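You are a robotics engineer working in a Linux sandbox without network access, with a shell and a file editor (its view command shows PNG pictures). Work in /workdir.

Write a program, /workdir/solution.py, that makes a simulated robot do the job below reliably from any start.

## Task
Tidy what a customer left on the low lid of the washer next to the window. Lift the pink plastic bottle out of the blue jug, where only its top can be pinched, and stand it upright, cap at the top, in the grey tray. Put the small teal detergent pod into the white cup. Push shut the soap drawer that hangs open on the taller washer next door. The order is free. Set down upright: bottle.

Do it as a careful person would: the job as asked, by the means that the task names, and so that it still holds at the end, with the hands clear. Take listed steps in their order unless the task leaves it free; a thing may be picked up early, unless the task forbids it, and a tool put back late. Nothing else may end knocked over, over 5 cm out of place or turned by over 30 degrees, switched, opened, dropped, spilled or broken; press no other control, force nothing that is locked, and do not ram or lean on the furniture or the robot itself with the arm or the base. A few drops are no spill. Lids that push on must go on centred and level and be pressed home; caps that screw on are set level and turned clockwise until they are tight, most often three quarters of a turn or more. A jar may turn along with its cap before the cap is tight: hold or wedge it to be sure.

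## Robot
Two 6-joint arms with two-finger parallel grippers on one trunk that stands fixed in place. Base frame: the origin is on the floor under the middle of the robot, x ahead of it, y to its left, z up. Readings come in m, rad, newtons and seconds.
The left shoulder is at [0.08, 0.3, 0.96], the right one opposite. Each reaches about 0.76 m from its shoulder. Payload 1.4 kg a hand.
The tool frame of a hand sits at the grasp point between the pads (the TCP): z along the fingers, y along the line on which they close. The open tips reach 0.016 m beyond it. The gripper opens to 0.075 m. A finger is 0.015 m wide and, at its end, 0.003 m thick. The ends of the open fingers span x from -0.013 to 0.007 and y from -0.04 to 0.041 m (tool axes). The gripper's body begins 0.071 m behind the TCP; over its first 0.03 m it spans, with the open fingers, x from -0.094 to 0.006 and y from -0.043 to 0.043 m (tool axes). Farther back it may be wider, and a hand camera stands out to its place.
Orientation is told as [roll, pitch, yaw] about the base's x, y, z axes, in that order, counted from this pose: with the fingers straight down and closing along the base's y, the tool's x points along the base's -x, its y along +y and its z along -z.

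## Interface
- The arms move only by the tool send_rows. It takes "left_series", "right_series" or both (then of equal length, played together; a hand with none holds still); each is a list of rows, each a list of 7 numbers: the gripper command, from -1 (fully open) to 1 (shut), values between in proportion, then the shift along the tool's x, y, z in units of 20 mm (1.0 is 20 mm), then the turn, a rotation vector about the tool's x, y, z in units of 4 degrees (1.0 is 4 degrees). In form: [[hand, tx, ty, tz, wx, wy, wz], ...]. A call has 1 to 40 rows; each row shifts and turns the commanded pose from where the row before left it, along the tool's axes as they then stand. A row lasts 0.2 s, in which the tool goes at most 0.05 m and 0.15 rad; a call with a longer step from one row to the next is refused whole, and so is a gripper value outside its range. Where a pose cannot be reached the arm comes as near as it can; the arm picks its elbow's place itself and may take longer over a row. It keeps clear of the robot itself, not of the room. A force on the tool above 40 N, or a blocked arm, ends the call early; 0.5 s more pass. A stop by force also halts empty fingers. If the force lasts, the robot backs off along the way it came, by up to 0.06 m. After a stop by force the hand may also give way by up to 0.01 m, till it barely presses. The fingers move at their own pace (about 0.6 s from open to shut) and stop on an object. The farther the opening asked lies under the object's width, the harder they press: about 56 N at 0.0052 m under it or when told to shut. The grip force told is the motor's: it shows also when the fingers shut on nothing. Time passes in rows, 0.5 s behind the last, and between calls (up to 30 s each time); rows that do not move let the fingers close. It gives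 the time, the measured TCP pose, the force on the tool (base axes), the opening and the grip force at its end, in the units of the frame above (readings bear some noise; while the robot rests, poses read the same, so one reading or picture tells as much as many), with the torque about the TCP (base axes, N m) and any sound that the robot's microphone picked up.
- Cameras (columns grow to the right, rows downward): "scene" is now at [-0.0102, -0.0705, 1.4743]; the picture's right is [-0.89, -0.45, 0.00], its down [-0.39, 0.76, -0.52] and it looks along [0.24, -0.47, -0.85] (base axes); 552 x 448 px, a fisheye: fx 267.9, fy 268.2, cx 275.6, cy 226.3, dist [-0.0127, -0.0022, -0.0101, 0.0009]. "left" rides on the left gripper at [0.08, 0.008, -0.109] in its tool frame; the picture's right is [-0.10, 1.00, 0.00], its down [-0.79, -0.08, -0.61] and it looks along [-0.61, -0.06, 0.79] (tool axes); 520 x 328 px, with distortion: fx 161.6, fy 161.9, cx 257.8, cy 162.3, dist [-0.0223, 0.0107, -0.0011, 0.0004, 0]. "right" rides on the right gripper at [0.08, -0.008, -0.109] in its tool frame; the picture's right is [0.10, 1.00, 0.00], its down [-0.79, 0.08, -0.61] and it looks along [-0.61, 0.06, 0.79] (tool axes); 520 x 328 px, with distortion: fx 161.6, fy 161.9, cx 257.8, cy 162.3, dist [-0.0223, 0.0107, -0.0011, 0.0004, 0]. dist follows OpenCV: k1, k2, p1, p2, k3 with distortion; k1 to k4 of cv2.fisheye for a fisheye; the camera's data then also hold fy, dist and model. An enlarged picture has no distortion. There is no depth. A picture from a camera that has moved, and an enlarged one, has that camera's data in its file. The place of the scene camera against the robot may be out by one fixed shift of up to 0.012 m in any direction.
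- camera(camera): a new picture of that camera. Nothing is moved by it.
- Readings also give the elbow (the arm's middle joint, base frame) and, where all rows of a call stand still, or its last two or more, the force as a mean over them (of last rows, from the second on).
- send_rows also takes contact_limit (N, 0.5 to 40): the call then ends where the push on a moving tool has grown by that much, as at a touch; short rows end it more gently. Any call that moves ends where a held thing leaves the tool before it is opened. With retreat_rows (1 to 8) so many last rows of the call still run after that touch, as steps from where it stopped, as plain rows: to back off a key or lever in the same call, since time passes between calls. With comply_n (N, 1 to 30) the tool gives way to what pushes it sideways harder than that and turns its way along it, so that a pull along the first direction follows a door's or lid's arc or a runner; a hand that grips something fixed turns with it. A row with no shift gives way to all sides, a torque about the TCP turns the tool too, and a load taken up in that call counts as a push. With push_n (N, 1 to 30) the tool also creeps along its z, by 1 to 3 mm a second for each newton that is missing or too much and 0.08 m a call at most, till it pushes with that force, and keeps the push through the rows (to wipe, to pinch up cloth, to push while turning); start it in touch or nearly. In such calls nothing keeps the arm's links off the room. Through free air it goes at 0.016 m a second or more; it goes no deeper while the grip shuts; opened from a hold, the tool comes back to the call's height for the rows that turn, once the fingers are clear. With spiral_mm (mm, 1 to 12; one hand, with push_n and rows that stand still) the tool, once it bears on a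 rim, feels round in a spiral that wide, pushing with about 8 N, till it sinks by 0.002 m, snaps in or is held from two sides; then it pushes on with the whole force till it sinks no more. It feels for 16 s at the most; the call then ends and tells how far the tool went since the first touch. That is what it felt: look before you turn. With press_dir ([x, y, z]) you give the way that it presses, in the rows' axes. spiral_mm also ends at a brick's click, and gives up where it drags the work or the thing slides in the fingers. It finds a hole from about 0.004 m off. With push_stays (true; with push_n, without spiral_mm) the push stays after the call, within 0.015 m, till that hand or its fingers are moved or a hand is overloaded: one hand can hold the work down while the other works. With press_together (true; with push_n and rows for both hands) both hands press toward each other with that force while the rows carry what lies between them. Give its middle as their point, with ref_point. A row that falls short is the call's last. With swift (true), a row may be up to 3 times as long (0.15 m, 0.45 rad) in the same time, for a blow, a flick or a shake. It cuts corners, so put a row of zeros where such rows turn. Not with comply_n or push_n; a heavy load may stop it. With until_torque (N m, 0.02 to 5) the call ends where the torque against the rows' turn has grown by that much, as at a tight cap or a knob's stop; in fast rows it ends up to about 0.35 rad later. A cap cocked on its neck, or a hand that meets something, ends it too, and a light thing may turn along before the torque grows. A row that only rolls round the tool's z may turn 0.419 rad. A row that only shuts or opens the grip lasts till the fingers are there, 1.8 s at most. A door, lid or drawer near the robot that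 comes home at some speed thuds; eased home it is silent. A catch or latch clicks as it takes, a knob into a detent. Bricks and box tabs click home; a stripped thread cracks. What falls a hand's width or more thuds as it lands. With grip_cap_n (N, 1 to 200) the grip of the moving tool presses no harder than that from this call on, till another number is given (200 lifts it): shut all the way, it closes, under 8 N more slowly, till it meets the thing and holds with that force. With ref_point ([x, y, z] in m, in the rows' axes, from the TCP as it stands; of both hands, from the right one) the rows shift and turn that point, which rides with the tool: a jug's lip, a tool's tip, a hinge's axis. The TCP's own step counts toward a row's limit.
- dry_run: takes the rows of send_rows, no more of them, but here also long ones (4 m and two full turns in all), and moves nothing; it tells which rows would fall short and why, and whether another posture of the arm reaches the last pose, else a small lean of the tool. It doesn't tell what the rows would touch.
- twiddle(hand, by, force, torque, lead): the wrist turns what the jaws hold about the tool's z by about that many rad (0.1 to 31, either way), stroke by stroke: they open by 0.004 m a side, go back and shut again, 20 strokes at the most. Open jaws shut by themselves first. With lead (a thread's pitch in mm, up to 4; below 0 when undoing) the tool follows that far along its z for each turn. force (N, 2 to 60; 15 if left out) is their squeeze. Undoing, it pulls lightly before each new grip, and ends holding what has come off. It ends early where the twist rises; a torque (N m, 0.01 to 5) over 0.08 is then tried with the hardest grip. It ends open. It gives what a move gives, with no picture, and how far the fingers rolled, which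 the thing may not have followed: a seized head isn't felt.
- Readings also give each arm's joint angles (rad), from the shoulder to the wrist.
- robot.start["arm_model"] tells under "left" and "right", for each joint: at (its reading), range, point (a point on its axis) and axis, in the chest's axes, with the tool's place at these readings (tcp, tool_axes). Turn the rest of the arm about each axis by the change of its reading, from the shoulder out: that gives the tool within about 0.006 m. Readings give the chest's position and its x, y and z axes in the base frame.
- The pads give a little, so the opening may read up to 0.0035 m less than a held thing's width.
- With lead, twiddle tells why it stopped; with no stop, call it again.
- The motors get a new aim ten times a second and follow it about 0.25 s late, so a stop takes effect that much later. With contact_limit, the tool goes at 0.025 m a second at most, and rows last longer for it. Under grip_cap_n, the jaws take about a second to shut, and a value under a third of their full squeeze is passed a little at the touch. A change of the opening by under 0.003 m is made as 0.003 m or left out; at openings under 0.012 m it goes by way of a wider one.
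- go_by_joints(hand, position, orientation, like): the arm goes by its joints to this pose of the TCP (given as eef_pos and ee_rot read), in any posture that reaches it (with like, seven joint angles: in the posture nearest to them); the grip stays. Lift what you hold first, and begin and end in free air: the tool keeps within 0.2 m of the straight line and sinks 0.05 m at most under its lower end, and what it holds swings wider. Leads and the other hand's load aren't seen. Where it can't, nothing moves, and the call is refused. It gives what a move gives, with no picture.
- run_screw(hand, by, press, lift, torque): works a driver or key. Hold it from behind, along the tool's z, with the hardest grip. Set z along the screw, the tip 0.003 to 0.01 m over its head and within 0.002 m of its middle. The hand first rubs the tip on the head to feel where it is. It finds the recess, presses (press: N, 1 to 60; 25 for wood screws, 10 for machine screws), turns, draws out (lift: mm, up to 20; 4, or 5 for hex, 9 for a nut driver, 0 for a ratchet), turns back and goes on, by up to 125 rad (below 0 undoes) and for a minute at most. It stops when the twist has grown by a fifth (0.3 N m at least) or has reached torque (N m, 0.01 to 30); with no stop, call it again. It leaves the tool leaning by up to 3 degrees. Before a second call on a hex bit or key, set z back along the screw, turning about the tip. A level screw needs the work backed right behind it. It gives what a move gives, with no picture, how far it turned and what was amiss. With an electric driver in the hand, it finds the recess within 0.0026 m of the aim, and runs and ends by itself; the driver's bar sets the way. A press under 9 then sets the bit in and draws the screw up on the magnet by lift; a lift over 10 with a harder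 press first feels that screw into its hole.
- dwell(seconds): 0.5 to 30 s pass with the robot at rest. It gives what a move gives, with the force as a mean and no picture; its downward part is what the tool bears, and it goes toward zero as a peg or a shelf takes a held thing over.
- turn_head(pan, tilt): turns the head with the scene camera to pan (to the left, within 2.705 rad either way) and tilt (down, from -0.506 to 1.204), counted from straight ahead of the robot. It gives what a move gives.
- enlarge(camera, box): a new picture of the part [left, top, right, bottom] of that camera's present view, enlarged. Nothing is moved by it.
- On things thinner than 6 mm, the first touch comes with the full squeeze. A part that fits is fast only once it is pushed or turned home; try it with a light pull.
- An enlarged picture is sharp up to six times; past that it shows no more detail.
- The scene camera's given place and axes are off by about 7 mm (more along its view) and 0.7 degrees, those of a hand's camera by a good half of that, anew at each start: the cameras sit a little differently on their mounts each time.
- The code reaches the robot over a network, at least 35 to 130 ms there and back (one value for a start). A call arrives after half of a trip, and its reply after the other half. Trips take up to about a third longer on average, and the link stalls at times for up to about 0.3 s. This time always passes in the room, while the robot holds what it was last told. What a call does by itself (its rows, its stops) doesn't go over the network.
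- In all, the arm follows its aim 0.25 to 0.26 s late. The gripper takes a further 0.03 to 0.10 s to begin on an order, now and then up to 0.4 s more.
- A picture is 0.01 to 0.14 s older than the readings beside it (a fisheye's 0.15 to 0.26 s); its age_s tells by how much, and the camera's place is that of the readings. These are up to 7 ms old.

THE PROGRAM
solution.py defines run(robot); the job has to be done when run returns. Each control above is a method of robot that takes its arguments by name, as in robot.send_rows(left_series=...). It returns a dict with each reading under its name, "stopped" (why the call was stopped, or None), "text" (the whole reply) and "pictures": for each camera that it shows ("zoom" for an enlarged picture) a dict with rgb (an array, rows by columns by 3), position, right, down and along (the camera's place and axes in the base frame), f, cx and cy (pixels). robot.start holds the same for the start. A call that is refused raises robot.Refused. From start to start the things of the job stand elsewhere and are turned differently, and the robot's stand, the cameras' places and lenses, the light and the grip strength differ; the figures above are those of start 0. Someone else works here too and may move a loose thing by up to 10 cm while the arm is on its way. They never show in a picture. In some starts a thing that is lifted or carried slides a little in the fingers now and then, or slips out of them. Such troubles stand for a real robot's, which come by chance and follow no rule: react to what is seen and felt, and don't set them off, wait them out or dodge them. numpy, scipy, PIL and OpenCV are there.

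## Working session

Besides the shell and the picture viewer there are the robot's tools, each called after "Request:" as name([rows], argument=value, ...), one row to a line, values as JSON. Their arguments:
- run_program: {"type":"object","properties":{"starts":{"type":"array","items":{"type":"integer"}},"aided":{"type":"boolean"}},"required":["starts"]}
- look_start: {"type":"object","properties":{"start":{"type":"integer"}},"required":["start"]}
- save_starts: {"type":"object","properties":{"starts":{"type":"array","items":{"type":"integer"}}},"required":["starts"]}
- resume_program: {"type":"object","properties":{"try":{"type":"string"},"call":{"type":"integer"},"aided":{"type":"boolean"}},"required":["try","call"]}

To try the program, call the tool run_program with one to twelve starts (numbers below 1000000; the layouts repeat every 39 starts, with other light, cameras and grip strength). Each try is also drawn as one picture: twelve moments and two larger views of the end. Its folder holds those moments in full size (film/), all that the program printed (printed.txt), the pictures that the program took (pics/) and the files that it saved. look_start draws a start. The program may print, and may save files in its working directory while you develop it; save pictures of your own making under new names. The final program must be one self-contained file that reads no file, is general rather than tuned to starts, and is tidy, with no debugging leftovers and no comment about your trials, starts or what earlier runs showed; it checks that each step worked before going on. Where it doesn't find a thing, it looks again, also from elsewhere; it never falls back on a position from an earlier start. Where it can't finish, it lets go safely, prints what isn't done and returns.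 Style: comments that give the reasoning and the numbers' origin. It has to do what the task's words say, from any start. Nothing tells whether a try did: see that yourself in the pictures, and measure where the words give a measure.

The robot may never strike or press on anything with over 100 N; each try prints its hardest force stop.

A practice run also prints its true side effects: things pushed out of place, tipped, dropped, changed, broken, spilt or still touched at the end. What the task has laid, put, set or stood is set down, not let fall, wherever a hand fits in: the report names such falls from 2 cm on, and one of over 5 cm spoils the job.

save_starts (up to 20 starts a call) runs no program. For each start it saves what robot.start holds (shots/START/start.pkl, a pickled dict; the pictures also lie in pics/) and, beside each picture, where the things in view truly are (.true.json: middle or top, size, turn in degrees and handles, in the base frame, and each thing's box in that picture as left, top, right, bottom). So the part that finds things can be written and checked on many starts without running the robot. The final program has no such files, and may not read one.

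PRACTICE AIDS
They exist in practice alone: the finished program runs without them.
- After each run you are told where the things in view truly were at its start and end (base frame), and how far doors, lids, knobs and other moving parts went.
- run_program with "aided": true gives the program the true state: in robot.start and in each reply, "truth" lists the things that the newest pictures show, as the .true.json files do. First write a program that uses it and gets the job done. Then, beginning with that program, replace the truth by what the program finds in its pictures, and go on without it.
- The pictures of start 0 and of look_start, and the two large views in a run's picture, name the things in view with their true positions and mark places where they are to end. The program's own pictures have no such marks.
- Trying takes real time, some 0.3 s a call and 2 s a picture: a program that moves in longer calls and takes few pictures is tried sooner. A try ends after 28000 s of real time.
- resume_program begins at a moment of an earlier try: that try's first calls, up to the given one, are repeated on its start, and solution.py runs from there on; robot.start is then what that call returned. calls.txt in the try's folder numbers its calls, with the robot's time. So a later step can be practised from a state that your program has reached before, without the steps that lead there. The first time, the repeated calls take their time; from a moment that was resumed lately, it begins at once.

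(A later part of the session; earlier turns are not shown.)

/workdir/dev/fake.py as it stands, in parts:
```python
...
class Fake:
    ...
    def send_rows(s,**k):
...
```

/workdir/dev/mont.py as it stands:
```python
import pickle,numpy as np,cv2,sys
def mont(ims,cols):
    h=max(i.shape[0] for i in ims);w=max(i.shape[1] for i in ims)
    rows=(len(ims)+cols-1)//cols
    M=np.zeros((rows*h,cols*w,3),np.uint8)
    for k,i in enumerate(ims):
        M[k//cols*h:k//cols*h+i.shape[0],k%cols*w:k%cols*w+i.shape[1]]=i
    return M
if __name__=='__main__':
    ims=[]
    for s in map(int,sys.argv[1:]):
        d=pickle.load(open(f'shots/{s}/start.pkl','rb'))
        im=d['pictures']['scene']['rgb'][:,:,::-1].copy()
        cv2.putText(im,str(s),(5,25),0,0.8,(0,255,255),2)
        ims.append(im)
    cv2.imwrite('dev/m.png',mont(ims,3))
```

```bash
cd /workdir/dev; cat src/e_plan.py
```

```text
# ---------------------------------------------------------------------------------------------
# Plans. Each lays out many paths for the hand, from a standoff in to the pose that does the work,
# and takes the best. Penalties are in m of room that an awkward pose is taken to cost.

POD_OPENING, CAP_OPENING = 0.064, 0.06  # 1 cm to spare on each side
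POD_PAD = np.array([0.001, 0, 0.009])  # the fingertips' middle, about 8 mm over their lowest point
CAP_MIDDLE = (CAP_BOTTOM + CAP_TOP) / 2
PUSH_HEIGHT = 0.077  # on the drawer's front: between its handle and its upper edge
LIFT, LOWERING = JUG_HEIGHT + 0.02, TRAY_HEIGHT + 0.025
SHARES = np.array([1, 0.65, 0.35, 0.1, 0])[:, None]  # of the way back from the goal to the standoff
GOAL = len(SHARES) - 1


def approach(arm, place, axes, back, rise, tilt):
    """Paths to these poses from back along the fingers and from above.

    Higher up the hand is tilted as if it swung about the shoulder, so it needs no more reach.
    """
    back, rise, tilt = (np.reshape(each, (-1, 1, 1)) * SHARES for each in (back, rise, tilt))
    left = np.cross(Z, heading(arm.way_to(place)))[:, None]
    return place[:, None] - back * axes[:, None, :, 2] + rise * Z, turn(-tilt * left) @ axes[:, None]


def plan_push(arm):
    """The path of shut fingers from 5 cm before the drawer, to touching it, to where it is shut."""
    way, pitch = grid(steps(0.6, 0.1), np.radians(np.arange(40, 86, 5))).T
    front = arm.things["drawer"].point(PUSH_HEIGHT * Z)
    stroke = DRAWER_SHUT[0] - front[0]
    tips = front + np.vstack([-0.05 * SHARES, stroke / 2, stroke]) * X
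    # Near the shoulder the hand has to slant; at the end it must be flat enough to clear the washer.
    flattening = np.maximum(1.25 - pitch, 0)[:, None] * [0, 0, 0, 0, 0, 0.5, 1]
    axes = hand_axes(way[:, None], pitch[:, None] + flattening)
    swing = way - arm.way_to(front)
    without_drawer = copy.copy(arm)
    without_drawer.things = {name: body for name, body in arm.things.items() if name != "drawer"}
    return without_drawer.best_path(
        tips - axes @ FINGER_TOP[0], axes, 0.02 * (way ** 2 + swing ** 2) + 0.01 * (pitch - 1.2) ** 2,
        touching=["tall washer"], width=0.001)


def plan_pod_grasp(arm):
    pod = arm.things["pod"]
    swing, pitch, upright = grid(steps(1.2, 0.07), np.radians(np.arange(9, 55, 3)), [0, 0.5, 1]).T
    way = arm.way_to(pod.place) + swing
    axes = hand_axes(way, pitch)
    place = pod.place + (POD_HEIGHT / 2 + 0.001) * Z - axes @ POD_PAD
    rise = 0.07 * upright
    # The fingers turn the pod square to them as they shut, but the less they have to the better.
    askew = (way - bearing(pod.axes[:, 0]) + np.pi / 4) % (np.pi / 2) - np.pi / 4
    return arm.best_path(*approach(arm, place, axes, 0.09 * (1 - upright), rise, 1.4 * rise),
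                         0.03 * askew ** 2 + 0.003 * swing ** 2 + 0.01 * (pitch - 0.6) ** 2,
                         touching=["pod", "lid"], width=POD_OPENING)


def plan_pod_release(arm, pod_middle):
    """The path that brings the pod's middle (given in the tool frame) into the cup's mouth."""
    cup = arm.things["cup"]
    swing, pitch = grid(steps(0.9, 0.1), np.radians(np.arange(15, 86, 5))).T
    axes = hand_axes(arm.way_to(cup.place) + swing, pitch)
    place = cup.place + (CUP_HEIGHT + 0.012) * Z - axes @ pod_middle
    return arm.best_path(*approach(arm, place, axes, 0.03, 0.02, 0),
                         0.003 * swing ** 2 + 0.01 * (pitch - 0.6) ** 2,
                         touching=["cup"], width=POD_OPENING)


def cap_hold(pitch, depth):
    """The bottle in the tool frame, with its cap's axis this far along the fingers from the TCP."""
    axes = hand_axes(0.0, pitch).T
    # The middle of the finger's face, which narrows toward its tip.
    pad = np.array([np.interp(depth, [-0.004, 0.009], [-0.005, 0]), 0, depth])
    return Body("bottle", pad - CAP_MIDDLE * axes[:, 2], axes)


def upright_pose(hold, foot, way):
    """The hand's pose that stands the held bottle on this foot, with the fingers pointing that way."""
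    up = hold.axes[:, 2]
    ahead = unit(np.cross(Y, up))
    axes = turn(np.asarray(way)[..., None] * Z) @ np.array([ahead, np.cross(up, ahead), up])
    return foot - axes @ hold.place, axes


def plan_upright(arm, hold, feet, margins, rise, swings=steps(0.45, 0.15)):
    """Where, of these feet with their margins, and how the hand best lifts or lowers the bottle.

    The path has the empty hand's way in, and then the foot's way straight up. The top may tilt
    toward the robot meanwhile; 0.25 rad leave the bottle free in the jug's wider mouth.
    """
    index, swing, tilt = grid(np.arange(len(feet)), swings, np.arange(0, 0.26, 0.05)).T
    foot, margin = feet[index.astype(int)], margins[index.astype(int)]
    place, axes = upright_pose(hold, foot, arm.way_to(foot) + swing)
    way_in = approach(arm, place, axes, 0.09, 0, 0)
    raised, tilted = approach(arm, foot, axes, 0, rise, tilt)
    way_up = (raised - tilted @ hold.place)[:, [2, 1, 0]], tilted[:, [2, 1, 0]]
    penalty = 0.01 * swing ** 2 + 0.01 * tilt + 0.05 * np.maximum(0.04 - margin, 0)
    return arm.best_path(*(np.concatenate(pair, 1) for pair in zip(way_in, way_up)), penalty, margin,
                         touching=["bottle"], width=CAP_OPENING, empty=True)


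def tray_spots(things):
    """Places for the bottle's foot in the tray, and the room from there to its walls."""
    local = grid(steps(0.028, 0.007), steps(0.048, 0.008), [FLOOR_THICKNESS])
    margins = (TRAY_HALF - 0.002 - BOTTLE_RADIUS - np.abs(local[:, :2])).min(1)
    return things["tray"].point(local), margins


def handover_spots(things, taker):
    """Free places on the lid, and how much room and reach they leave to the arm that goes on."""
    feet = grid(np.arange(0.04, 0.2, 0.015), steps(0.285, 0.015), [LID])
    margins = np.min([thing_distance(feet + 0.03 * Z, body) - BOTTLE_RADIUS
                      for name, body in things.items() if name != "bottle"], 0)
    margins = np.minimum(margins, 0.76 - np.linalg.norm((feet - taker.pivot)[:, :2], axis=1))
    return feet[margins > 0.01], margins[margins > 0.01]


def plan_bottle(arm, feet, margins):
    """The path to the pinch that serves best both for the lift and for one of these places."""
    foot = arm.things["bottle"].place
    best = Path(-np.inf, None, None, None)
    # Deep in the fingers the cap is held best; their very tips reach 12 mm farther.
    pitch, depth = grid(np.radians(np.arange(54, 115, 4)), [-0.004, 0.002, 0.008]).T
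    penalty = 0.004 * (pitch - 1.2) ** 2 + 70 * (depth + 0.004) ** 2
    for index in np.argsort(penalty):
        hold = cap_hold(pitch[index], depth[index])
        if len(feet) and ENOUGH_ROOM - penalty[index] > best.worth:
            path = plan_upright(arm, hold, foot[None], np.ones(1), LIFT)
            if path.worth - penalty[index] > best.worth:
                worth = min(path.worth, plan_upright(arm, hold, feet, margins, LOWERING).worth)
                best = max(best, path._replace(worth=worth - penalty[index]), key=lambda p: p.worth)
    return best
```

```bash
cd /workdir/dev; cat src/f_job.py; cat hook.py; cat snap.py; cat build.py
```

```text
# ---------------------------------------------------------------------------------------------
# The job

POD_GRIP, CAP_GRIP = 10, 45  # N
LID_MIDDLE = np.array([0.12, 0.02, 0.96])
TRIES = 5


class Job:
    def __init__(self, robot):
        self.robot = robot
        self.things = {}  # where each thing is known to be; what a hand holds is not among them
        self.base = self.find_washers()
        self.arms = [Arm(robot, side, self.base, self.things) for side in ("left", "right")]
        self.head_place = self.base.point(robot.start["pictures"]["scene"]["position"])
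        self.head_angles = None
        self.parked = set()

    # Looking

    def find_washers(self):
        base = locate_robot(self.robot.start["pictures"]["scene"])
        for pan in (-0.4, 0.3, -1.1, 1.0):
            if base is None:
                self.robot.turn_head(pan=pan, tilt=0.7)
                base = locate_robot(self.robot.camera(camera="scene")["pictures"]["scene"])
        if base is None:
            raise Trouble("the washers are not to be seen")
        return base

    def bodies(self):
        return [*self.things.values(), *(arm.held() for arm in self.arms if arm.load)]

    def head_look(self, target):
        """An enlarged, corrected head picture of what lies around a point."""
        ray = (target - self.head_place) @ self.base.axes
        angles = float(bearing(ray)), float(np.arctan2(-ray[2], np.hypot(*ray[:2])))
        if angles != self.head_angles:
            self.robot.turn_head(pan=angles[0], tilt=angles[1])
            self.head_angles = angles
        # 130 pixels to each side are 28 degrees, which takes in the whole lid.
        whole = self.robot.start["pictures"]["scene"]
        box = [int(whole[key]) + half for half in (-130, 130) for key in ("cx", "cy")]
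        view = head_view(self.robot.enlarge(camera="scene", box=box)["pictures"]["zoom"], self.base)
        view.robot_depth = view.depth_map([cloud for arm in self.arms for cloud in arm.clouds()])
        if not align(view, [WASHERS], 0.015, 0.012):
            raise Trouble("the head doesn't make out the washers")
        return view

    def hand_view(self, arm, picture):
        """A hand's picture with the tool frame as its carrier, as far as that is known yet."""
        place, axes, _ = arm.chain(arm.posture)
        view = View(picture, (place - arm.shift - self.base.place) @ self.base.axes,
                    self.base.axes.T @ axes)
        view.place, view.axes = arm.pose()
        if arm.lens_shift is not None:
            view.mount_place += arm.lens_shift
            view.robot_depth = view.depth_map([view.point(cloud) for cloud in arm.hand_clouds()])
        return view

    def measure_lens(self, arm):
        """Each camera sits a few mm off its nominal place; the fingers' edges in its picture tell."""
        picture = self.robot.enlarge(camera=arm.side, box=[110, 100, 410, 290])["pictures"]["zoom"]
        view = self.hand_view(arm, picture)
        view.place, view.axes = np.zeros(3), np.eye(3)
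        edges = [straight_edge(start, end, outward * np.sign(start[1]) * Y, [1, 1, 1], 6)
                 for rim, outward in ((FINGER_TOP, -1), (FINGER_BOTTOM, 1))
                 for line in fingers(rim, arm.gap) for start, end in zip(line, line[1:])]
        edges = np.vstack(edges)
        shifts = grid(steps(0.009, 0.001), steps(0.009, 0.001), steps(0.012, 0.003)) @ view.mount_axes.T
        scores = edge_score(view, edges - np.pad(shifts, ((0, 0), (0, 9)))[:, None], 2, view.image)
        view.place = shifts[(scores.mean(1) - 0.01 * dot(shifts, shifts) / 0.004 ** 2).argmax()]
        fit([view], [Body("fingers", edges=edges)], {view: [0.002] * 3 + [0] * 3}, (4, 3, 2))
        arm.lens_shift = view.place

    def look(self, arm, target=None, shift=0.005, swing=0.015):
        """Corrects what is known of the hand's pose, and of the things, by the hand's camera."""
        view = self.hand_view(arm, self.robot.camera(camera=arm.side)["pictures"][arm.side])
        hiding = self.bodies()
        view.robot_depth = view.depth_map(arm.held().clouds() if arm.load else [])
        standing = [WASHERS, *self.things.values()]
        if not align(view, standing, shift, swing):
            raise Trouble(f"the {arm.side} hand doesn't make out the washers")
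        spreads = {view: np.repeat([shift, swing], 3)}
        spreads.update({body: resting_spread(name, 0.002) for name, body in self.things.items()})
        fit([view], standing, spreads, (4, 3, 3))
        arm.correct(view.place, view.axes)
        if target and agreement(view, self.things[target], hiding)[1] < 0.4:
            del self.things[target]
            raise Trouble(f"the {target} is not where it was")
        return view

    def review(self, view):
        """Checks the things on the lid against a picture and seeks those that are missing."""
        held = [arm.load.name for arm in self.arms if arm.load]
        for name in ("jug", "bottle", "cup", "tray", "pod"):
            if name in held:
                continue
            known = self.things.get(name)
            if known:
                shown, found = agreement(view, known, self.bodies())
                if shown < 0.3 or found > 0.4:
                    continue
                del self.things[name]
            if name == "bottle":
                body = "jug" in self.things and Body(name, self.things["jug"].point(FLOOR_THICKNESS * Z))
            else:
                body = search(view, name, self.bodies())
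            if body:
                self.things[name] = body

    def survey(self):
        self.review(self.head_look(LID_MIDDLE))

    def need(self, *names):
        missing = [name for name in names if name not in self.things]
        if missing:
            raise Trouble("not found: " + ", ".join(missing))

    # Moving

    def park(self, arm):
        """Draws the arm in, turned so that it hides as little as may be from the head."""
        if arm.side in self.parked:
            return
        way = bearing(self.base.axes[:, 0]) + arm.sign * np.arange(0, 2.1, 0.25)
        places = arm.pivot + 0.25 * heading(way) + 0.05 * Z
        axes = hand_axes(way, 0.7)
        postures = arm.solve(places, axes)[0]
        sights = np.vstack([grid([0, 0.15], np.linspace(-0.33, 0.33, 8), [LID]),
                            grid([-0.14, 0], [0.36, 0.48, 0.6], [0.75, 0.9])])
        rays = unit(sights - self.head_place)
        parts = np.concatenate([arm.chain(postures)[2], places[:, None]], 1) - self.head_place
        passing = np.linalg.norm(np.cross(parts[:, :, None], rays), axis=-1).min(1)
        hidden = ramp(-passing, -0.14, -0.06).mean(1)
        cramped = ramp(-arm.clearance(postures), -0.06, 0)
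        best = np.argmin(hidden + cramped + 0.005 * np.arange(len(way)))
        arm.travel(places[best], axes[best])
        self.parked.add(arm.side)

    def call_up(self, arm):
        """Parks the other arm; at its first use, measures this one's errors well clear of all."""
        for other in self.arms:
            if other is not arm:
                self.park(other)
        self.parked.discard(arm.side)
        if arm.lens_shift is None:
            way = arm.way_to(LID_MIDDLE)
            far = np.clip((-0.13 - arm.pivot[0]) / np.cos(way), 0.28, 0.5)
            arm.grip(FULL_OPEN)
            arm.travel(arm.pivot + far * heading(way) + 0.1 * Z, hand_axes(way, 0.75))
            self.measure_lens(arm)
            # Unmeasured, a hand may be off by 6 degrees and, with the head's error, by 3 cm.
            self.look(arm, shift=0.015, swing=0.05)

    def close_in(self, arm, target, plan):
        """Takes the hand along the path that plan() gives to its goal, looking on the way."""
        for attempt in range(4):
            path = plan()
            if path.places is None:
                raise Trouble(f"the {arm.side} arm has no way to the {target}")
            here, axes = arm.pose()
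            if (attempt and np.linalg.norm(path.places[0] - here) < 0.03
                    and np.linalg.norm(turn_vector(axes.T @ path.axes[0])) < 0.2):
                break
            arm.travel(path.places[0], path.axes[0])
            # Things may have been moved while the arm was on its way.
            if target != "drawer":
                self.survey()
            self.need(target)
            self.look(arm, target, 0.008, 0.025)
        offsets = path.places - self.things[target].place
        for index in (GOAL - 2, GOAL - 1):
            arm.glide(self.things[target].place + offsets[index], path.axes[index])
            self.look(arm, target, 0.003, 0.01)
        path = path._replace(places=self.things[target].place + offsets)
        arm.glide(path.places[GOAL], path.axes[GOAL], within=0.001)
        return path

    def take(self, arm, name, force, least, most):
        arm.grip(0, force)
        if not least < arm.gap < most:
            raise Trouble(f"the fingers shut to {arm.gap:.3f} m on the {name}")
        arm.note_held(self.things.pop(name))

    # The three steps

    def drawer_is_shut(self):
        self.things.pop("drawer", None)
        drawer = search_drawer(self.head_look(DRAWER_SHUT + [0, 0.04, 0.12]))
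        if drawer is None:
            raise Trouble("not found: drawer")
        self.things["drawer"] = drawer
        return drawer.place[0] > DRAWER_SHUT[0] - 0.004

    def shut_drawer(self):
        arm = max(self.arms, key=lambda arm: plan_push(arm).worth)
        self.call_up(arm)
        arm.grip(0, 20)
        path = self.close_in(arm, "drawer", lambda: plan_push(arm))
        home, axes = path.places[-1], path.axes[-1]
        arm.glide(home - 0.012 * X, axes, 0.04, 0.005)
        arm.command([arm.leading(arm.reach(home + 0.02 * X, axes))], 0.015, contact_limit=28)
        self.things["drawer"].place = DRAWER_SHUT.copy()
        arm.glide(home - 0.07 * X, axes, 0.08, 0.01)
        self.look(arm)

    def pod_is_in_cup(self):
        self.survey()
        return "pod" not in self.things and self.pod_dropped

    pod_dropped = False

    def put_pod_in_cup(self):
        self.need("pod", "cup")
        arm = max(self.arms, key=lambda arm: min(plan_pod_grasp(arm).worth,
                                                 plan_pod_release(arm, POD_PAD).worth))
        self.call_up(arm)
        arm.grip(POD_OPENING)
        path = self.close_in(arm, "pod", lambda: plan_pod_grasp(arm))
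        self.take(arm, "pod", POD_GRIP, 0.03, 0.058)
        arm.glide(path.places[1], path.axes[1], within=0.005)
        self.look(arm)
        middle = arm.load.point(POD_HEIGHT / 2 * Z) * [1, 0, 1]
        path = self.close_in(arm, "cup", lambda: plan_pod_release(arm, middle))
        self.look(arm)
        arm.load = None
        arm.grip(POD_OPENING)
        self.pod_dropped = True
        self.look(arm)
        arm.glide(path.places[0], path.axes[0], within=0.01)
        self.look(arm)

    def bottle_is_in_tray(self):
        self.survey()
        self.need("bottle", "tray")
        local = (self.things["bottle"].place - self.things["tray"].place) @ self.things["tray"].axes
        return np.all(np.abs(local[:2]) < TRAY_HALF - BOTTLE_RADIUS + 0.005)

    def move_bottle(self):
        options = [(plan_bottle(arm, *tray_spots(self.things)).worth, arm, None) for arm in self.arms]
        if max(option[0] for option in options) < 0.008:
            options += [(plan_bottle(arm, *handover_spots(self.things, other)).worth - 0.012, arm, other)
                        for arm, other in (self.arms, self.arms[::-1])]
        _, arm, taker = max(options, key=lambda option: option[0])
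        self.call_up(arm)
        arm.grip(CAP_OPENING)

        def spots():
            return handover_spots(self.things, taker) if taker else tray_spots(self.things)

        path = self.close_in(arm, "bottle", lambda: plan_bottle(arm, *spots()))
        self.take(arm, "bottle", CAP_GRIP, 0.028, 0.042)
        for place, axes in zip(path.places[GOAL + 1:], path.axes[GOAL + 1:]):
            arm.glide(place, axes, 0.06, 0.003)
            self.robot.camera(camera=arm.side)
        self.survey()
        path = plan_upright(arm, arm.load, *spots(), LOWERING)
        arm.travel(path.places[-1], path.axes[-1], 0.1)
        self.survey()
        for index in (-2, -3):
            arm.glide(path.places[index], path.axes[index], 0.05, 0.002)
        self.look(arm)
        place, axes = path.places[GOAL], path.axes[GOAL]
        arm.glide(place + 0.006 * Z, axes, 0.04, 0.002)
        arm.follow([arm.leading(arm.reach(place - 0.004 * Z, axes))], 0.02)
        self.look(arm)
        self.things["bottle"], arm.load = Body("bottle", place + axes @ arm.load.place), None
        arm.grip(CAP_OPENING)
        arm.glide(path.places[0], path.axes[0], within=0.01)
        self.look(arm, "bottle")

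    def work(self):
        steps_left = {"drawer": (self.drawer_is_shut, self.shut_drawer),
                      "pod": (self.pod_is_in_cup, self.put_pod_in_cup),
                      "bottle": (self.bottle_is_in_tray, self.move_bottle)}
        for arm in self.arms:
            place, axes = arm.pose()
            way = arm.way_to(place)
            arm.glide(arm.pivot + 0.25 * heading(way) + 0.05 * Z, hand_axes(way, 0.7), 0.15, 0.02)
            self.park(arm)
        self.survey()
        for name, (is_done, step) in steps_left.items():
            for _ in range(3 if name == "bottle" else 2):
                try:
                    for arm in self.arms:
                        self.park(arm)
                    if is_done():
                        print(name, "done")
                        break
                    step()
                except Trouble as trouble:
                    print(trouble)
                    return
        for arm in self.arms:
            self.park(arm)


def run(robot):
    Job(robot).work()
"""dev only: records calls, snapshots of looks and a text log"""
import pickle,copy,time,traceback,numpy as np
from truth import SH,frame
def body_d(b): return (b.name,b.place.copy(),b.axes.copy())
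def view_d(v):
    d={k:copy.deepcopy(x) for k,x in v.__dict__.items() if k not in('image','robot_depth')}
    d['image']=v.image.astype(np.uint8); d['robot_depth']=v.robot_depth.astype(np.float16); return d
class Rec:
    def __init__(s,robot,log): s._r=robot; s.start=robot.start; s.Refused=robot.Refused; s.calls=[]; s.log=log; s.T={}; s.note(robot.start); s.t=0; s.last=robot.start
    def note(s,r):
        for t in r.get('truth',[]) or []: s.T[SH.get(t['name'],t['name'])]=t
    def __getattr__(s,name):
        f=getattr(s._r,name)
        def call(**k):
            r=f(**k); s.calls.append((name,k,r)); s.note(r); s.t=r.get('time',s.t)
            if name in('send_rows','dwell'): s.last=r
            tx=r.get('text','')
            extra=[l for l in tx.split('\n') if l and not l.split(':')[0].startswith(('left_','right_','time','chest','head pan','truth'))] if name in('send_rows','dwell') else []
            if extra: s.log('   text:',' | '.join(extra)[:400])
            return r
        return call
def wrap(G):
    def run(robot):
        np.set_printoptions(precision=4,suppress=True,linewidth=220)
        out=open('log.txt','w'); snaps=[]; st={}
        def log(*a): print('%3d %6.1f'%(len(rec.calls),rec.t),*a,file=out,flush=True)
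        rec=Rec(robot,log); F=None
        try: F=frame(rec.T)
        except Exception: pass
        Job,Arm=G['Job'],G['Arm']; saved=[]
        def patch(C,n,mk):
            if hasattr(C,n): f=getattr(C,n); saved.append((C,n,f)); setattr(C,n,mk(f))
        def tw(n):
            if F and n in rec.T and 'centre' in rec.T[n]: return F[0].T@(np.array(rec.T[n]['centre'])-F[1])
        HALF=dict(jug=.065,cup=.0425,tray=.03,pod=.0095,bottle=.0995)
        def report(job,view,tag):
            B=job.bodies(); o=[]
            for b in B+[G['WASHERS']]:
                sh,fo=G['agreement'](view,b,B); t=tw(b.name); e=''
                if t is not None and b.name in HALF: e=' e'+str(np.round(1e3*(b.point([0,0,HALF[b.name]])-t)).astype(int))
                if b.name=='drawer': e=' open %.0f'%(1e3*(G['DRAWER_SHUT'][0]-b.place[0]))
                if sh>0.02: o.append('%s %.0f/%.0f%s'%(b.name[:4],100*sh,100*fo,e))
            log('#%d'%len(snaps),tag,'; '.join(o))
            snaps.append(dict(tag=tag,view=view_d(view),bodies=[body_d(b) for b in B],held=[a.load.name for a in job.arms if a.load],T=copy.deepcopy(rec.T),F=F,call=len(rec.calls),pre=st.pop('pre',None)))
        def mk_hv(f):
            def g(self,arm,pic):
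                v=f(self,arm,pic); st['view']=v; st['pre']=dict(place=v.place.copy(),axes=v.axes.copy(),bodies=[body_d(b) for b in self.bodies()],gap=arm.gap,side=arm.side); return v
            return g
        def mk_look(f):
            def g(self,arm,*a,**k):
                s0,t0=arm.shift.copy(),arm.twist.copy()
                try: return f(self,arm,*a,**k)
                finally:
                    log('look',arm.side,a,'shift',np.round(1e3*arm.shift,1),'d',np.round(1e3*(arm.shift-s0),1),'twist',np.degrees(G['turn_vector'](arm.twist)).round(1),'tcp',arm.pose()[0])
                    report(self,st['view'],arm.side)
            return g
        def mk_lens(f):
            def g(self,arm):
                f(self,arm); log('lens',arm.side,arm.lens_shift); snaps.append(dict(tag='lens',view=view_d(st['view']),bodies=[],gap=arm.gap,call=len(rec.calls)))
            return g
        def mk_head(f):
            def g(self,*a,**k):
                v=f(self,*a,**k); st['head']=v; st['pre']=dict(bodies=[body_d(b) for b in self.bodies()]); return v
            return g
        def mk_after_head(tag):
            def mk(f):
                def g(self,*a,**k):
                    st.pop('head',None)
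                    try: return f(self,*a,**k)
                    finally:
                        if 'head' in st: report(self,st.pop('head'),tag)
                return g
            return mk
        def mk_move(n):
            def mk(f):
                def g(self,*a,**k):
                    c=len(rec.calls); t=time.process_time()
                    try: return f(self,*a,**k)
                    finally:
                        p,A=self.pose(); lead=self.pose(self.aim)[0]-p
                        err=np.round(1e3*(p-a[0]),1) if n in('travel','glide') else ''
                        log(' ',n,self.side,'n%d'%(len(rec.calls)-c),'at',p.round(3),'p%.0f'%np.degrees(np.arccos(-A[2,2])),'b%.2f'%self.posture[2],'err',err,'lead',np.round(1e3*lead).astype(int),'F',self.force.round(0),'gap',self.gap,rec.last.get(self.side+'_finger_force'))
                return g
            return mk
        patch(Job,'hand_view',mk_hv); patch(Job,'look',mk_look); patch(Job,'measure_lens',mk_lens); patch(Job,'head_look',mk_head)
        patch(Job,'survey',mk_after_head('head')); patch(Job,'drawer_is_shut',mk_after_head('drawer'))
        for n in('travel','glide','grip','press'): patch(Arm,n,mk_move(n))
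        def mk_step(n):
            def mk(f):
                def g(self,*a,**k):
                    log('==',n)
                    try: return f(self,*a,**k)
                    except Exception as e: log('!!',repr(e)); raise
                return g
            return mk
        for n in('shut_drawer','put_pod_in_cup','move_bottle','recover','scout'): patch(Job,n,mk_step(n))
        try: RUN(rec)
        except Exception: log(traceback.format_exc()); print(traceback.format_exc()[-600:])
        finally:
            for C,n,f in saved: setattr(C,n,f)
            pickle.dump(snaps,open('snaps.pkl','wb'))
            pickle.dump(dict(start={k:v for k,v in robot.start.items()},calls=[(n,k,{a:b for a,b in r.items() if a!='pictures'}) for n,k,r in rec.calls]),open('calls.pkl','wb'))
    RUN=G['run']
    return run
import pickle,glob,sys,cv2,numpy as np,sol
from show import overlay
from mont import mont
def folder(k): return sorted(glob.glob(f'/workdir/runs/{k}*' if '_' in k else f'/workdir/runs/*_start{k}'))[-1]
def mkview(d):
    v=sol.View.__new__(sol.View); v.__dict__.update(d); v.image=d['image'].astype(np.float32); v.robot_depth=d['robot_depth'].astype(np.float32); return v
def mkbodies(l): return [sol.Body(*b) for b in l]
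def load(k): return pickle.load(open(folder(k)+'/snaps.pkl','rb'))
if __name__=='__main__':
    cols=int(sys.argv[1]); sc=float(sys.argv[2]); ims=[]
    for a in sys.argv[3:]:
        k,idx=a.split(':'); S=load(k)
        for i in idx.split(','):
            raw=i.endswith('r'); i=int(i.rstrip('r')); s=S[i]; v=mkview(s['view'])
            im=overlay(v,[] if raw else mkbodies(s['bodies'])+[sol.WASHERS],sc)
            if not raw:
                m=cv2.resize((v.robot_depth<8).astype(np.uint8),im.shape[1::-1],interpolation=cv2.INTER_NEAREST); cv2.drawContours(im,cv2.findContours(m,cv2.RETR_LIST,cv2.CHAIN_APPROX_SIMPLE)[0],-1,(0,255,255),1)
            if s['tag']=='head': im=im[int(70*sc):int(440*sc)]
            cv2.putText(im,f'{k}:{i}',(3,14),0,0.5,(0,255,255),1); ims.append(im)
    cv2.imwrite('/workdir/dev/m.png',mont(ims,cols))
import glob,sys
src=''.join(open(f).read() for f in sorted(glob.glob('/workdir/dev/src/*.py'))).rstrip()+'\n'
open('/workdir/dev/sol.py','w').write(src)
if 'dev' in sys.argv: open('/workdir/solution.py','w').write(src+"\n\nimport sys\nsys.path.insert(0,'/workdir/dev')\nimport hook\nrun=hook.wrap(globals())\n")
if 'final' in sys.argv: open('/workdir/solution.py','w').write(src)
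```

```bash
cd /workdir; ls runs; ls runs/008_start25 runs/008_start25/film runs/008_start25/pics | head -80; grep -v 'text:' runs/008_start25/log.txt | cut -c1-220; cat dev/u2.py dev/show.py dev/pm.py dev/truth.py
```

```text
002_start1
004_start11
005_start0
005_start11
005_start33
005_start4
006_start33
007_start25
008_start25
runs/008_start25:
calls.pkl
calls.txt
film
film.png
log.txt
pics
printed.txt
snaps.pkl
solution.py

runs/008_start25/film:
00_0s.png
01_6s.png
02_19s.png
03_27s.png
04_39s.png
05_44s.png
06_57s.png
07_64s.png
08_75s.png
09_82s.png
10_93s.png
11_93s.png

runs/008_start25/pics:
000_left.json
000_left.png
000_right.json
000_right.png
000_scene.json
000_scene.png
008_zoom.json
008_zoom.png
011_zoom.json
011_zoom.png
015_zoom.json
015_zoom.png
016_left.json
016_left.png
022_left.json
022_left.png
025_left.json
025_left.png
029_left.json
029_left.png
038_left.json
038_left.png
041_zoom.json
041_zoom.png
043_zoom.json
043_zoom.png
047_zoom.json
047_zoom.png
048_right.json
048_right.png
054_zoom.json
054_zoom.png
055_right.json
055_right.png
059_right.json
059_right.png
062_right.json
062_right.png
  1    3.0   glide left n1 at [-0.289  0.463  1.01 ] p40 b1.97 err [ 2.  -0.3 -0.1] lead [-2  0  0] F [2. 1. 2.] gap 0.075 0.1
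  2    5.7   travel left n1 at [-0.37   0.63   1.009] p40 b1.98 err [-0.8 -1.3 -0.8] lead [1 1 1] F [ 1. -1. -1.] gap 0.075 0.1
  3    8.1   glide right n1 at [-0.256 -0.132  1.011] p40 b1.97 err [-0.4 -0.9  0.7] lead [ 0  1 -1] F [ 2. -1.  2.] gap 0.075 0.1
  4   10.2   travel right n1 at [-0.275 -0.256  1.011] p41 b1.97 err [ 3.  -0.3  1.3] lead [-3  0 -1] F [1. 2. 0.] gap 0.075 0.2
  6   11.7 #0 head jug 85/88 e[0 2 0]; bott 34/85 e[0 2 1]; cup 100/84 e[-1  2 -1]; tray 100/53 e[-32  27   0]; pod 100/100 e[-1  2  0]; wash 49/97
  8   18.9 #1 drawer jug 17/10 e[0 2 0]; tray 100/32 e[-32  27   0]; draw 100/50 open 122; wash 71/90
  8   18.9 == shut_drawer
  9   20.1   grip left n1 at [-0.37   0.63   1.009] p40 b1.98 err  lead [1 1 1] F [ 1. -1.  0.] gap 0.075 0.1
 10   26.8   travel left n1 at [-0.132  0.185  1.062] p43 b0.97 err [-1.5  2.9  2.3] lead [ 2 -3 -2] F [-5.  5. -5.] gap 0.075 0.1
 11   26.8 lens left [-0.     -0.0018 -0.0007]
 12   26.8 look left () shift [  0.8 -11.4  11. ] d [  0.8 -11.4  11. ] twist [ 2.  -2.5  1.6] tcp [-0.1307  0.174   1.0733]
 12   26.8 #3 left jug 60/81 e[0 2 0]; bott 36/35 e[-1  1  0]; cup 98/85 e[0 1 0]; tray 96/47 e[-31  24   0]; pod 100/55 e[-2  3  0]; wash 33/96
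 13   33.5   grip left n1 at [-0.13   0.173  1.074] p45 b0.97 err  lead [ 1 -2 -3] F [-1.  2.  0.] gap 0.0 0.0
 15   39.3   travel left n2 at [-0.197  0.42   0.832] p60 b2.56 err [-0.7  0.1  0.6] lead [-3  0 -3] F [-0.  1.  3.] gap 0.0 0.0
 16   39.3 look left ('drawer', 0.008, 0.025) shift [  3.5 -12.7   8.1] d [ 2.7 -1.3 -2.9] twist [ 2.  -4.   1.4] tcp [-0.1948  0.4188  0.8294]
 16   39.3 #4 left jug 28/53 e[1 3 0]; bott 30/52 e[-2  2  1]; cup 79/45 e[-1  1  0]; tray 76/16 e[-32  23   0]; pod 100/52 e[-1  3  0]; draw 94/64 open 122; wash 50/86
 18   42.4   glide left n2 at [-0.164  0.421  0.831] p65 b2.49 err [1.1 0.6 0. ] lead [1 1 0] F [-3. -1.  4.] gap 0.0 0.2
 19   42.4 look left ('drawer', 0.003, 0.01) shift [  2.4 -12.9  10.1] d [-1.  -0.2  2. ] twist [ 2.2 -3.8  1.6] tcp [-0.1647  0.4204  0.8326]
 19   42.4 #5 left jug 33/45 e[0 2 0]; bott 29/50 e[-2  2  1]; cup 75/74 e[-3  0  0]; tray 81/47 e[-32  24   0]; pod 100/48 e[1 3 0]; draw 95/71 open 121; wash 50/88
 21   44.8   glide left n2 at [-0.151  0.42   0.831] p65 b2.43 err [ 0.6 -0.   0.1] lead [-1  1 -3] F [-0. -0.  1.] gap 0.0 0.0
 22   44.8 look left ('drawer', 0.003, 0.01) shift [  2.5 -11.1  10.6] d [0.  1.9 0.5] twist [ 2.3 -3.8  1.6] tcp [-0.1511  0.4218  0.8312]
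 22   44.8 #6 left jug 33/50 e[0 2 0]; bott 29/43 e[-3  1  1]; cup 68/76 e[-4  0  0]; tray 73/35 e[-29  23   0]; pod 100/55 e[1 3 0]; draw 95/71 open 122; wash 46/88
 24   47.2   glide left n2 at [-0.146  0.42   0.831] p65 b2.41 err [1. 0. 0.] lead [ 0  0 -2] F [-3. -0. -0.] gap 0.0 0.1
 26   52.7   glide left n2 at [-0.041  0.419  0.825] p71 b2.02 err [-2.4 -1.  -3.8] lead [6 3 4] F [-2. -0.  4.] gap 0.0 0.2
 28   57.3   glide left n1 at [-0.096  0.421  0.825] p71 b2.27 err [ 0.8  1.  -3.5] lead [-1 -1  4] F [2. 1. 0.] gap 0.0 0.1
 29   57.3 look left () shift [ -9.2 -13.4  14. ] d [-11.7  -2.4   3.4] twist [ 1.6 -0.9  1.4] tcp [-0.1077  0.4186  0.8289]
 29   57.3 #7 left jug 52/65 e[-1  1  0]; bott 27/14 e[-2  2  1]; cup 62/49 e[-4  0  0]; tray 82/47 e[-28  23   0]; pod 88/9 e[1 3 0]; draw 96/55 open 1; wash 41/85
 30   63.7   travel left n1 at [-0.378  0.616  1.021] p40 b1.97 err [ 0.4 -1.7 -3.4] lead [0 2 3] F [ 1. -1. -4.] gap 0.0 0.0
 31   63.7 #8 drawer jug 17/10 e[-1  1  0]; tray 100/26 e[-28  23   0]; draw 100/41 open -1; wash 71/90
 33   65.5 #9 head jug 82/86 e[-1  1  0]; bott 34/82 e[-2  2  1]; cup 100/55 e[-4  0  0]; pod 100/90 e[1 3 0]; draw 61/51 open -1; tray 100/57 e[-32  27   0]; wash 50/97
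 33   65.5 == put_pod_in_cup
 34   68.8   grip right n1 at [-0.275 -0.255  1.011] p41 b1.97 err  lead [-3  0 -1] F [ 0.  1. -0.] gap 0.075 0.0
 35   72.4   travel right n1 at [-0.13  -0.047  1.061] p43 b1.46 err [0.1 0.3 0.8] lead [ 0  0 -1] F [-2. -1. -2.] gap 0.075 0.1
 36   72.4 lens right [ 0.003   0.0016 -0.0038]
 37   72.4 look right () shift [  5.8 -16.8 -14.3] d [  5.8 -16.8 -14.3] twist [ 1.1  5.3 -2.5] tcp [-0.1241 -0.0643  1.0465]
 37   72.4 #11 right jug 73/100 e[-1  2  0]; bott 37/76 e[-2  1  1]; cup 66/92 e[-4  1  0]; pod 100/85 e[1 3 0]; draw 100/54 open -2; tray 72/36 e[-33  27   0]; wash 75/92
 38   75.0   grip right n1 at [-0.124 -0.064  1.047] p38 b1.46 err  lead [ 0  0 -1] F [-1. -1. -1.] gap 0.0639 0.1
 41   78.9   travel right n3 at [ 0.005 -0.076  0.991] p42 b1.21 err [ 1.6 -0.8 -2.3] lead [-1 -2 -7] F [-7.  0. -2.] gap 0.0639 0.0
 42   78.9 #12 head jug 75/80 e[-1  2  0]; bott 34/82 e[-2  1  1]; pod 75/87 e[1 3 0]; draw 61/61 open -2; tray 100/56 e[-33  27   0]; wash 48/95
 43   78.9 look right ('pod', 0.008, 0.025) shift [  7.1 -12.  -17.7] d [ 1.3  4.9 -3.4] twist [-0.   5.3 -1.5] tcp [ 0.0064 -0.0711  0.9874]
 43   78.9 #13 right jug 78/89 e[-1  2  0]; bott 15/47 e[-2  1  1]; cup 70/100 e[-3  1  0]; pod 100/98 e[1 3 0]; draw 100/46 open -5; tray 95/28 e[-35  27   0]; wash 64/93
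 45   82.8   glide right n2 at [ 0.019 -0.068  0.948] p40 b1.22 err [-1.   0.1  0. ] lead [ 0  0 -6] F [ 3. -0.  2.] gap 0.0639 0.1
 46   82.8 look right ('pod', 0.003, 0.01) shift [  6.6 -14.6 -15.7] d [-0.6 -2.6  2. ] twist [ 0.2  5.6 -1.5] tcp [ 0.0187 -0.0705  0.9496]
 46   82.8 #14 right jug 40/71 e[-1  2  0]; cup 46/88 e[-3  2  0]; pod 100/72 e[0 3 0]; draw 100/38 open -5; tray 82/58 e[-36  26   0]; wash 59/92
 48   85.4   glide right n2 at [ 0.027 -0.064  0.93 ] p39 b1.23 err [ 0.8  0.9 -0.2] lead [ 1 -1 -4] F [-5. -1. -1.] gap 0.0639 0.1
 49   85.4 look right ('pod', 0.003, 0.01) shift [  7.3 -15.3 -16.7] d [ 0.8 -0.7 -1. ] twist [ 0.2  5.5 -1.6] tcp [ 0.0274 -0.0649  0.9289]
 49   85.4 #15 right jug 27/81 e[-1  2  0]; cup 38/76 e[-2  2  0]; pod 100/60 e[0 3 0]; draw 100/56 open -7; tray 74/56 e[-37  26   0]; wash 52/85
 52   88.8   glide right n3 at [ 0.028 -0.064  0.923] p39 b1.22 err [-0.3  0.2  0. ] lead [ 0 -3 -5] F [-6. -2. -1.] gap 0.0639 0.0
 53   92.9   grip right n1 at [ 0.032 -0.064  0.928] p40 b1.21 err  lead [ -4  -2 -10] F [ 1. -0.  1.] gap 0.0168 6.3
 53   92.9 !! Trouble('the fingers shut to 0.017 m on the pod')
import pickle,time,glob,cv2,numpy as np,sol
from sol import *
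from truth import frame
from show import overlay
from mont import mont
np.set_printoptions(precision=4,suppress=True,linewidth=200)
ims=[]
for f in sorted(glob.glob('../runs/005_start*/out.pkl')):
    out=pickle.load(open(f,'rb')); T=out[-1]['T']; Rw,o=frame(T); P={e['tag']:e['pic'] for e in out}
    base=locate_robot(P['scene']); t=time.time()
    v=head_view(P['lid'],base); ok=align(v,[WASHERS],0.012,0.012); print(f,ok,agreement(v,WASHERS,[]),round(time.time()-t,2))
    B=[]
    for n in('jug','tray','cup','pod'):
        t=time.time(); b=search(v,n,B)
        print('  ',n,np.round(search.last[:2],2),(search.last[2].place-Rw.T@(T[n]['centre']-o))[:2] if n in T else '',round(time.time()-t,2))
        if b: B.append(b)
        if n=='jug': B.append(Body('bottle',b.place+0.004*Z))
    ims.append(overlay(v,B+[WASHERS],2)[150:800])
cv2.imwrite('m.png',mont(ims,2))
import cv2,numpy as np,sol
def overlay(view,bodies,sc=1,S=sol):
    im=cv2.resize(view.image[:,:,::-1].astype(np.uint8),None,fx=sc,fy=sc,interpolation=cv2.INTER_CUBIC)
    for b in bodies:
        E,_=S.visible_edges(view,b,bodies)
        if not len(E): continue
        f,w,sl=S.match(view,E,4); ok=(w>0.15)&(abs(f)<1.6*S.blur_of(sl))
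        for p,o in zip(view.project(E[:,:3]),ok):
            cv2.circle(im,tuple(int(round(8*(sc*(k+.5)-.5))) for k in p),int(8*max(1,sc/1.5)),(0,255,0) if o else (0,0,255),-1,cv2.LINE_AA,3)
    return im
import sys,cv2,glob
from mont import mont
# pm.py cols scale files...
cols=int(sys.argv[1]); sc=float(sys.argv[2]); ims=[]
for f in sys.argv[3:]:
    im=cv2.imread(f); im=cv2.resize(im,None,fx=sc,fy=sc,interpolation=cv2.INTER_AREA if sc<1 else cv2.INTER_CUBIC)
    cv2.putText(im,f.split('/')[-1][:-4],(3,14),0,0.45,(0,255,255),1); ims.append(im)
cv2.imwrite('/workdir/dev/m.png',mont(ims,cols))
import json,pickle,glob,numpy as np
SH={'opened softener bottle':'bottle','counter catch tray':'tray','detergent pod':'pod','dosing cup':'cup','washer 3 soap drawer':'drawer','wringer drip jug':'jug','lid':'cap','washer 4 door':'door'}
def truth(s):
    T={}
    for c in ('scene','left','right'):
        for t in json.load(open(f'/workdir/shots/{s}/pics/000_{c}.true.json'))['things']: T[SH.get(t['name'],t['name'])]=t
    return T
def wframe(T):
    # origin: washer 4 door centre on the floor; u into the washer, v to the left
    yaw=None
    if 'door' in T and 'drawer' in T:
        d=np.array(T['door']['centre'][:2]); r=np.array(T['drawer']['centre'][:2])
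        a=np.array(T['drawer']['axis'][:2]); yaw=np.arctan2(-a[1],-a[0])
        return d,yaw
    return None
if __name__=='__main__':
  for s in range(39):
    T=truth(s); w=wframe(T)
    if w is None: continue
    o,yaw=w; R=np.array([[np.cos(yaw),np.sin(yaw)],[-np.sin(yaw),np.cos(yaw)]])
    f=lambda p:np.round(R@(np.array(p[:2])-o),3)
    print(s,np.round(np.degrees(yaw)),'base',f([0,0]),*[f'{n} {f(T[n]["centre"])}' for n in('bottle','tray','pod','cup') if n in T],'h',f(T['drawer']['handles'][0]),T['drawer']['handles'][0][2], 'ty',np.round(T['tray']['yaw']-np.degrees(yaw)), 'jy',np.round(T['bottle']['yaw']-np.degrees(yaw)))
    if s in(0,2,3):
        for n in T:
            if 'centre' in T[n]: print('    ',n,f(T[n]['centre']),T[n]['centre'][2])
def frame(T):
    """washer frame from door centre and drawer: returns R (washer->base), origin"""
    a=np.array(T['drawer']['axis'][:2]); h=np.array(T['drawer']['handles'][0][:2])
    op=T['drawer']['now']; hm=np.array([-0.032-op,0.4194])
    if 'door' in T:
        o=np.array(T['door']['centre'][:2]); d=h-o
        yaw=np.arctan2(d[1],d[0])-np.arctan2(hm[1],hm[0])
    else:
        yaw=np.arctan2(-a[1],-a[0]); o=h-np.array([[np.cos(yaw),-np.sin(yaw)],[np.sin(yaw),np.cos(yaw)]])@hm
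    c,s=np.cos(yaw),np.sin(yaw)
    return np.array([[c,-s,0],[s,c,0],[0,0,1]]),np.r_[o,0]
```

```bash
cd /workdir/dev; python pm.py 2 1 ../runs/008_start25/film/09_82s.png ../runs/008_start25/film/11_93s.png; cp m.png m1.png; python snap.py 2 1.5 008_start25:14r,15r,15,0; python -c "
import cv2; print(cv2.imread('m1.png').shape, cv2.imread('m.png').shape)"
```

```text
(400, 1280, 3) (1110, 1656, 3)
```

View /workdir/dev/m1.png

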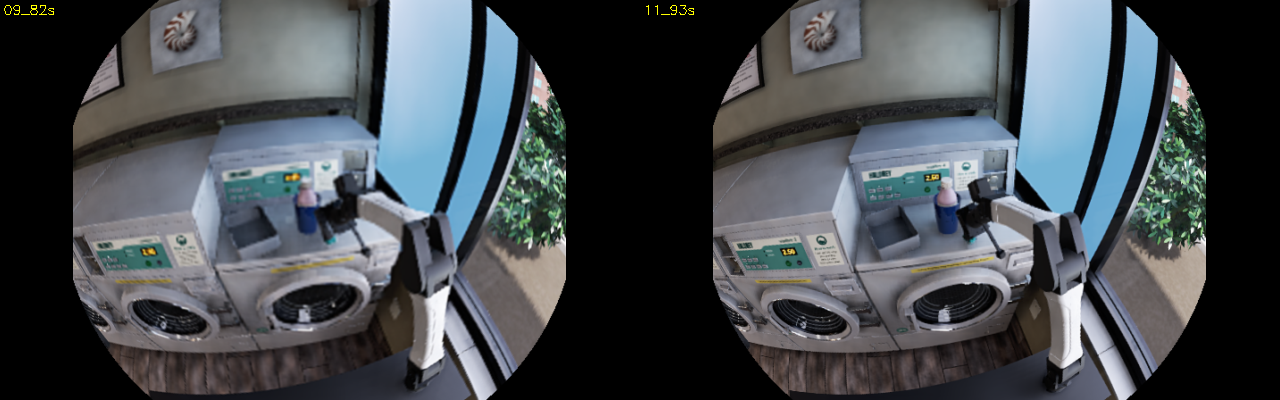

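View /workdir/dev/m.png

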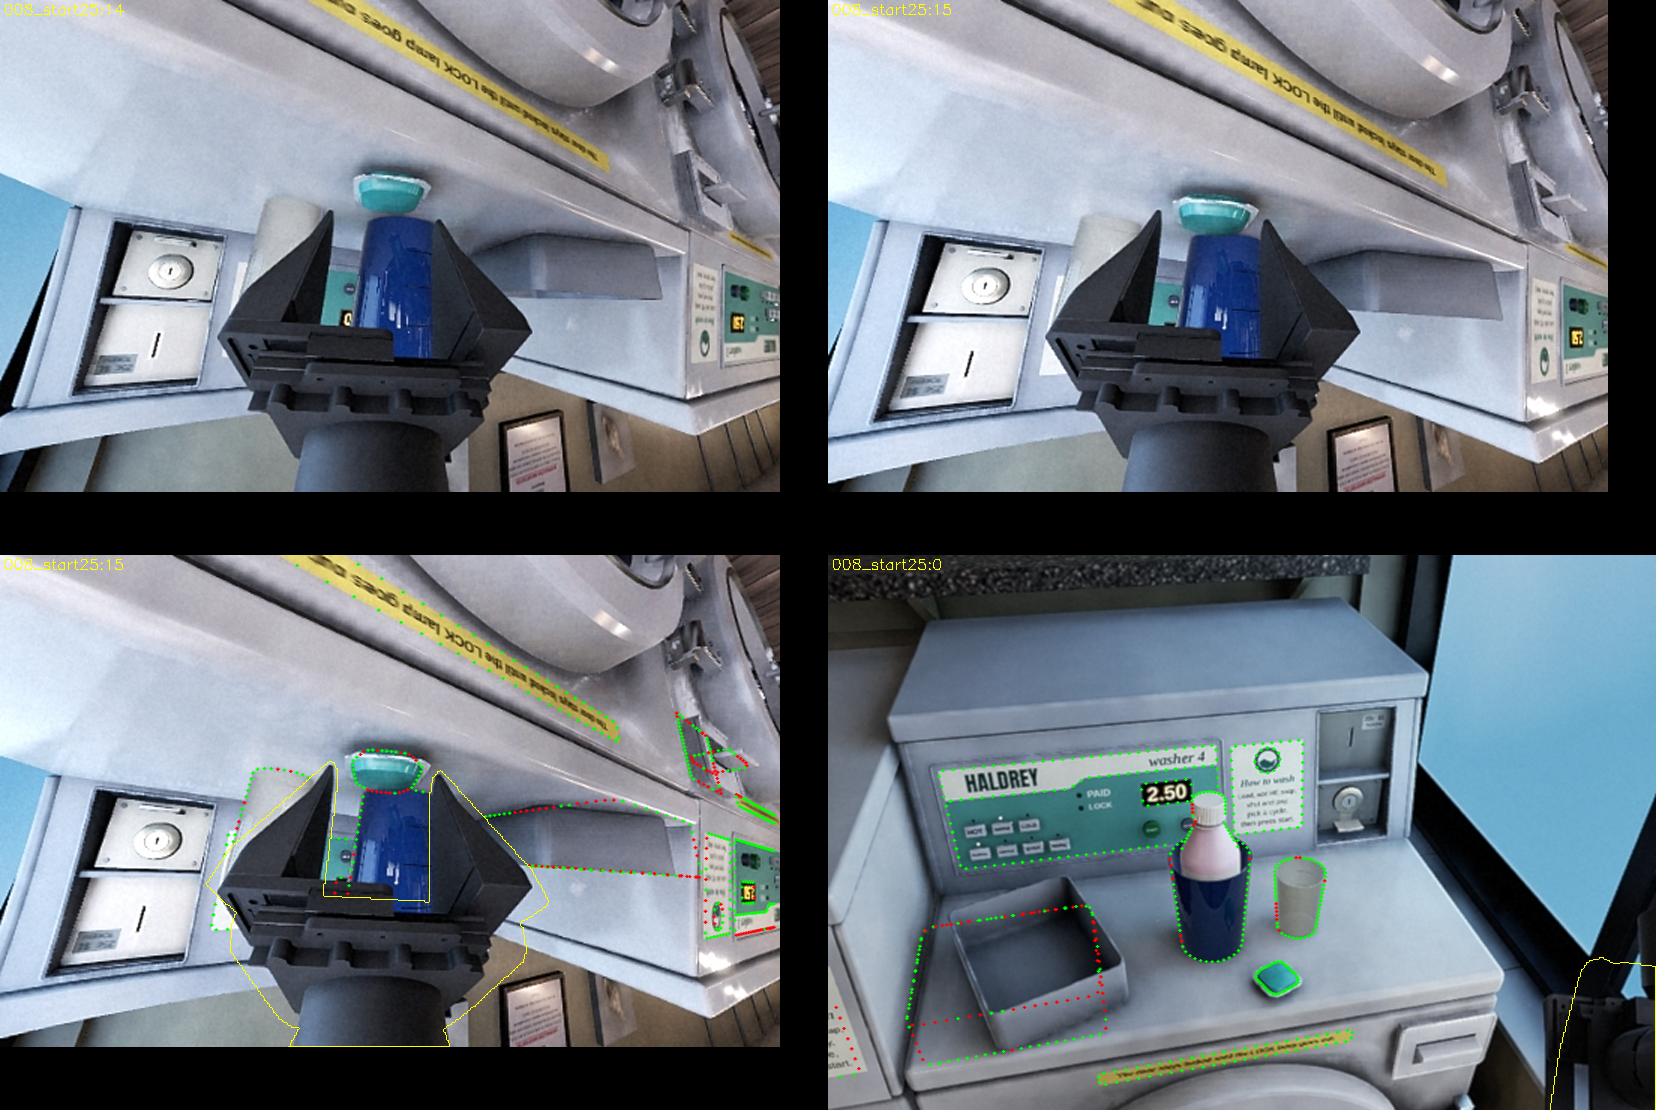

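```bash
cd /workdir; tail -8 runs/008_start25/calls.txt | cut -c1-200; cat > solution.py <<'EOF'
import numpy as np, pickle
def run(robot):
    def pic():
        r=robot.enlarge(camera="right",box=[190,90,330,190])
        for t in r.get('truth',[]):
            if 'pod' in t['name']: print({k:v for k,v in t.items()})
    pic()
    for w in (0.052,0.047,0.043,0.038,0.03,0.0):
        r=robot.send_rows(right_series=[[1-2*w/0.075,0,0,0,0,0,0]],grip_cap_n=10)
        print(w,r['right_grip_width'],r['right_finger_force'],r['right_eef_pos'],r['right_force'])
        pic()
EOF
```

```text
46 82.9 s camera
47 84.7 s send_rows
48 85.4 s send_rows
49 85.5 s camera
50 87.2 s send_rows
51 88.0 s send_rows
52 88.8 s send_rows
53 92.9 s send_rows
```

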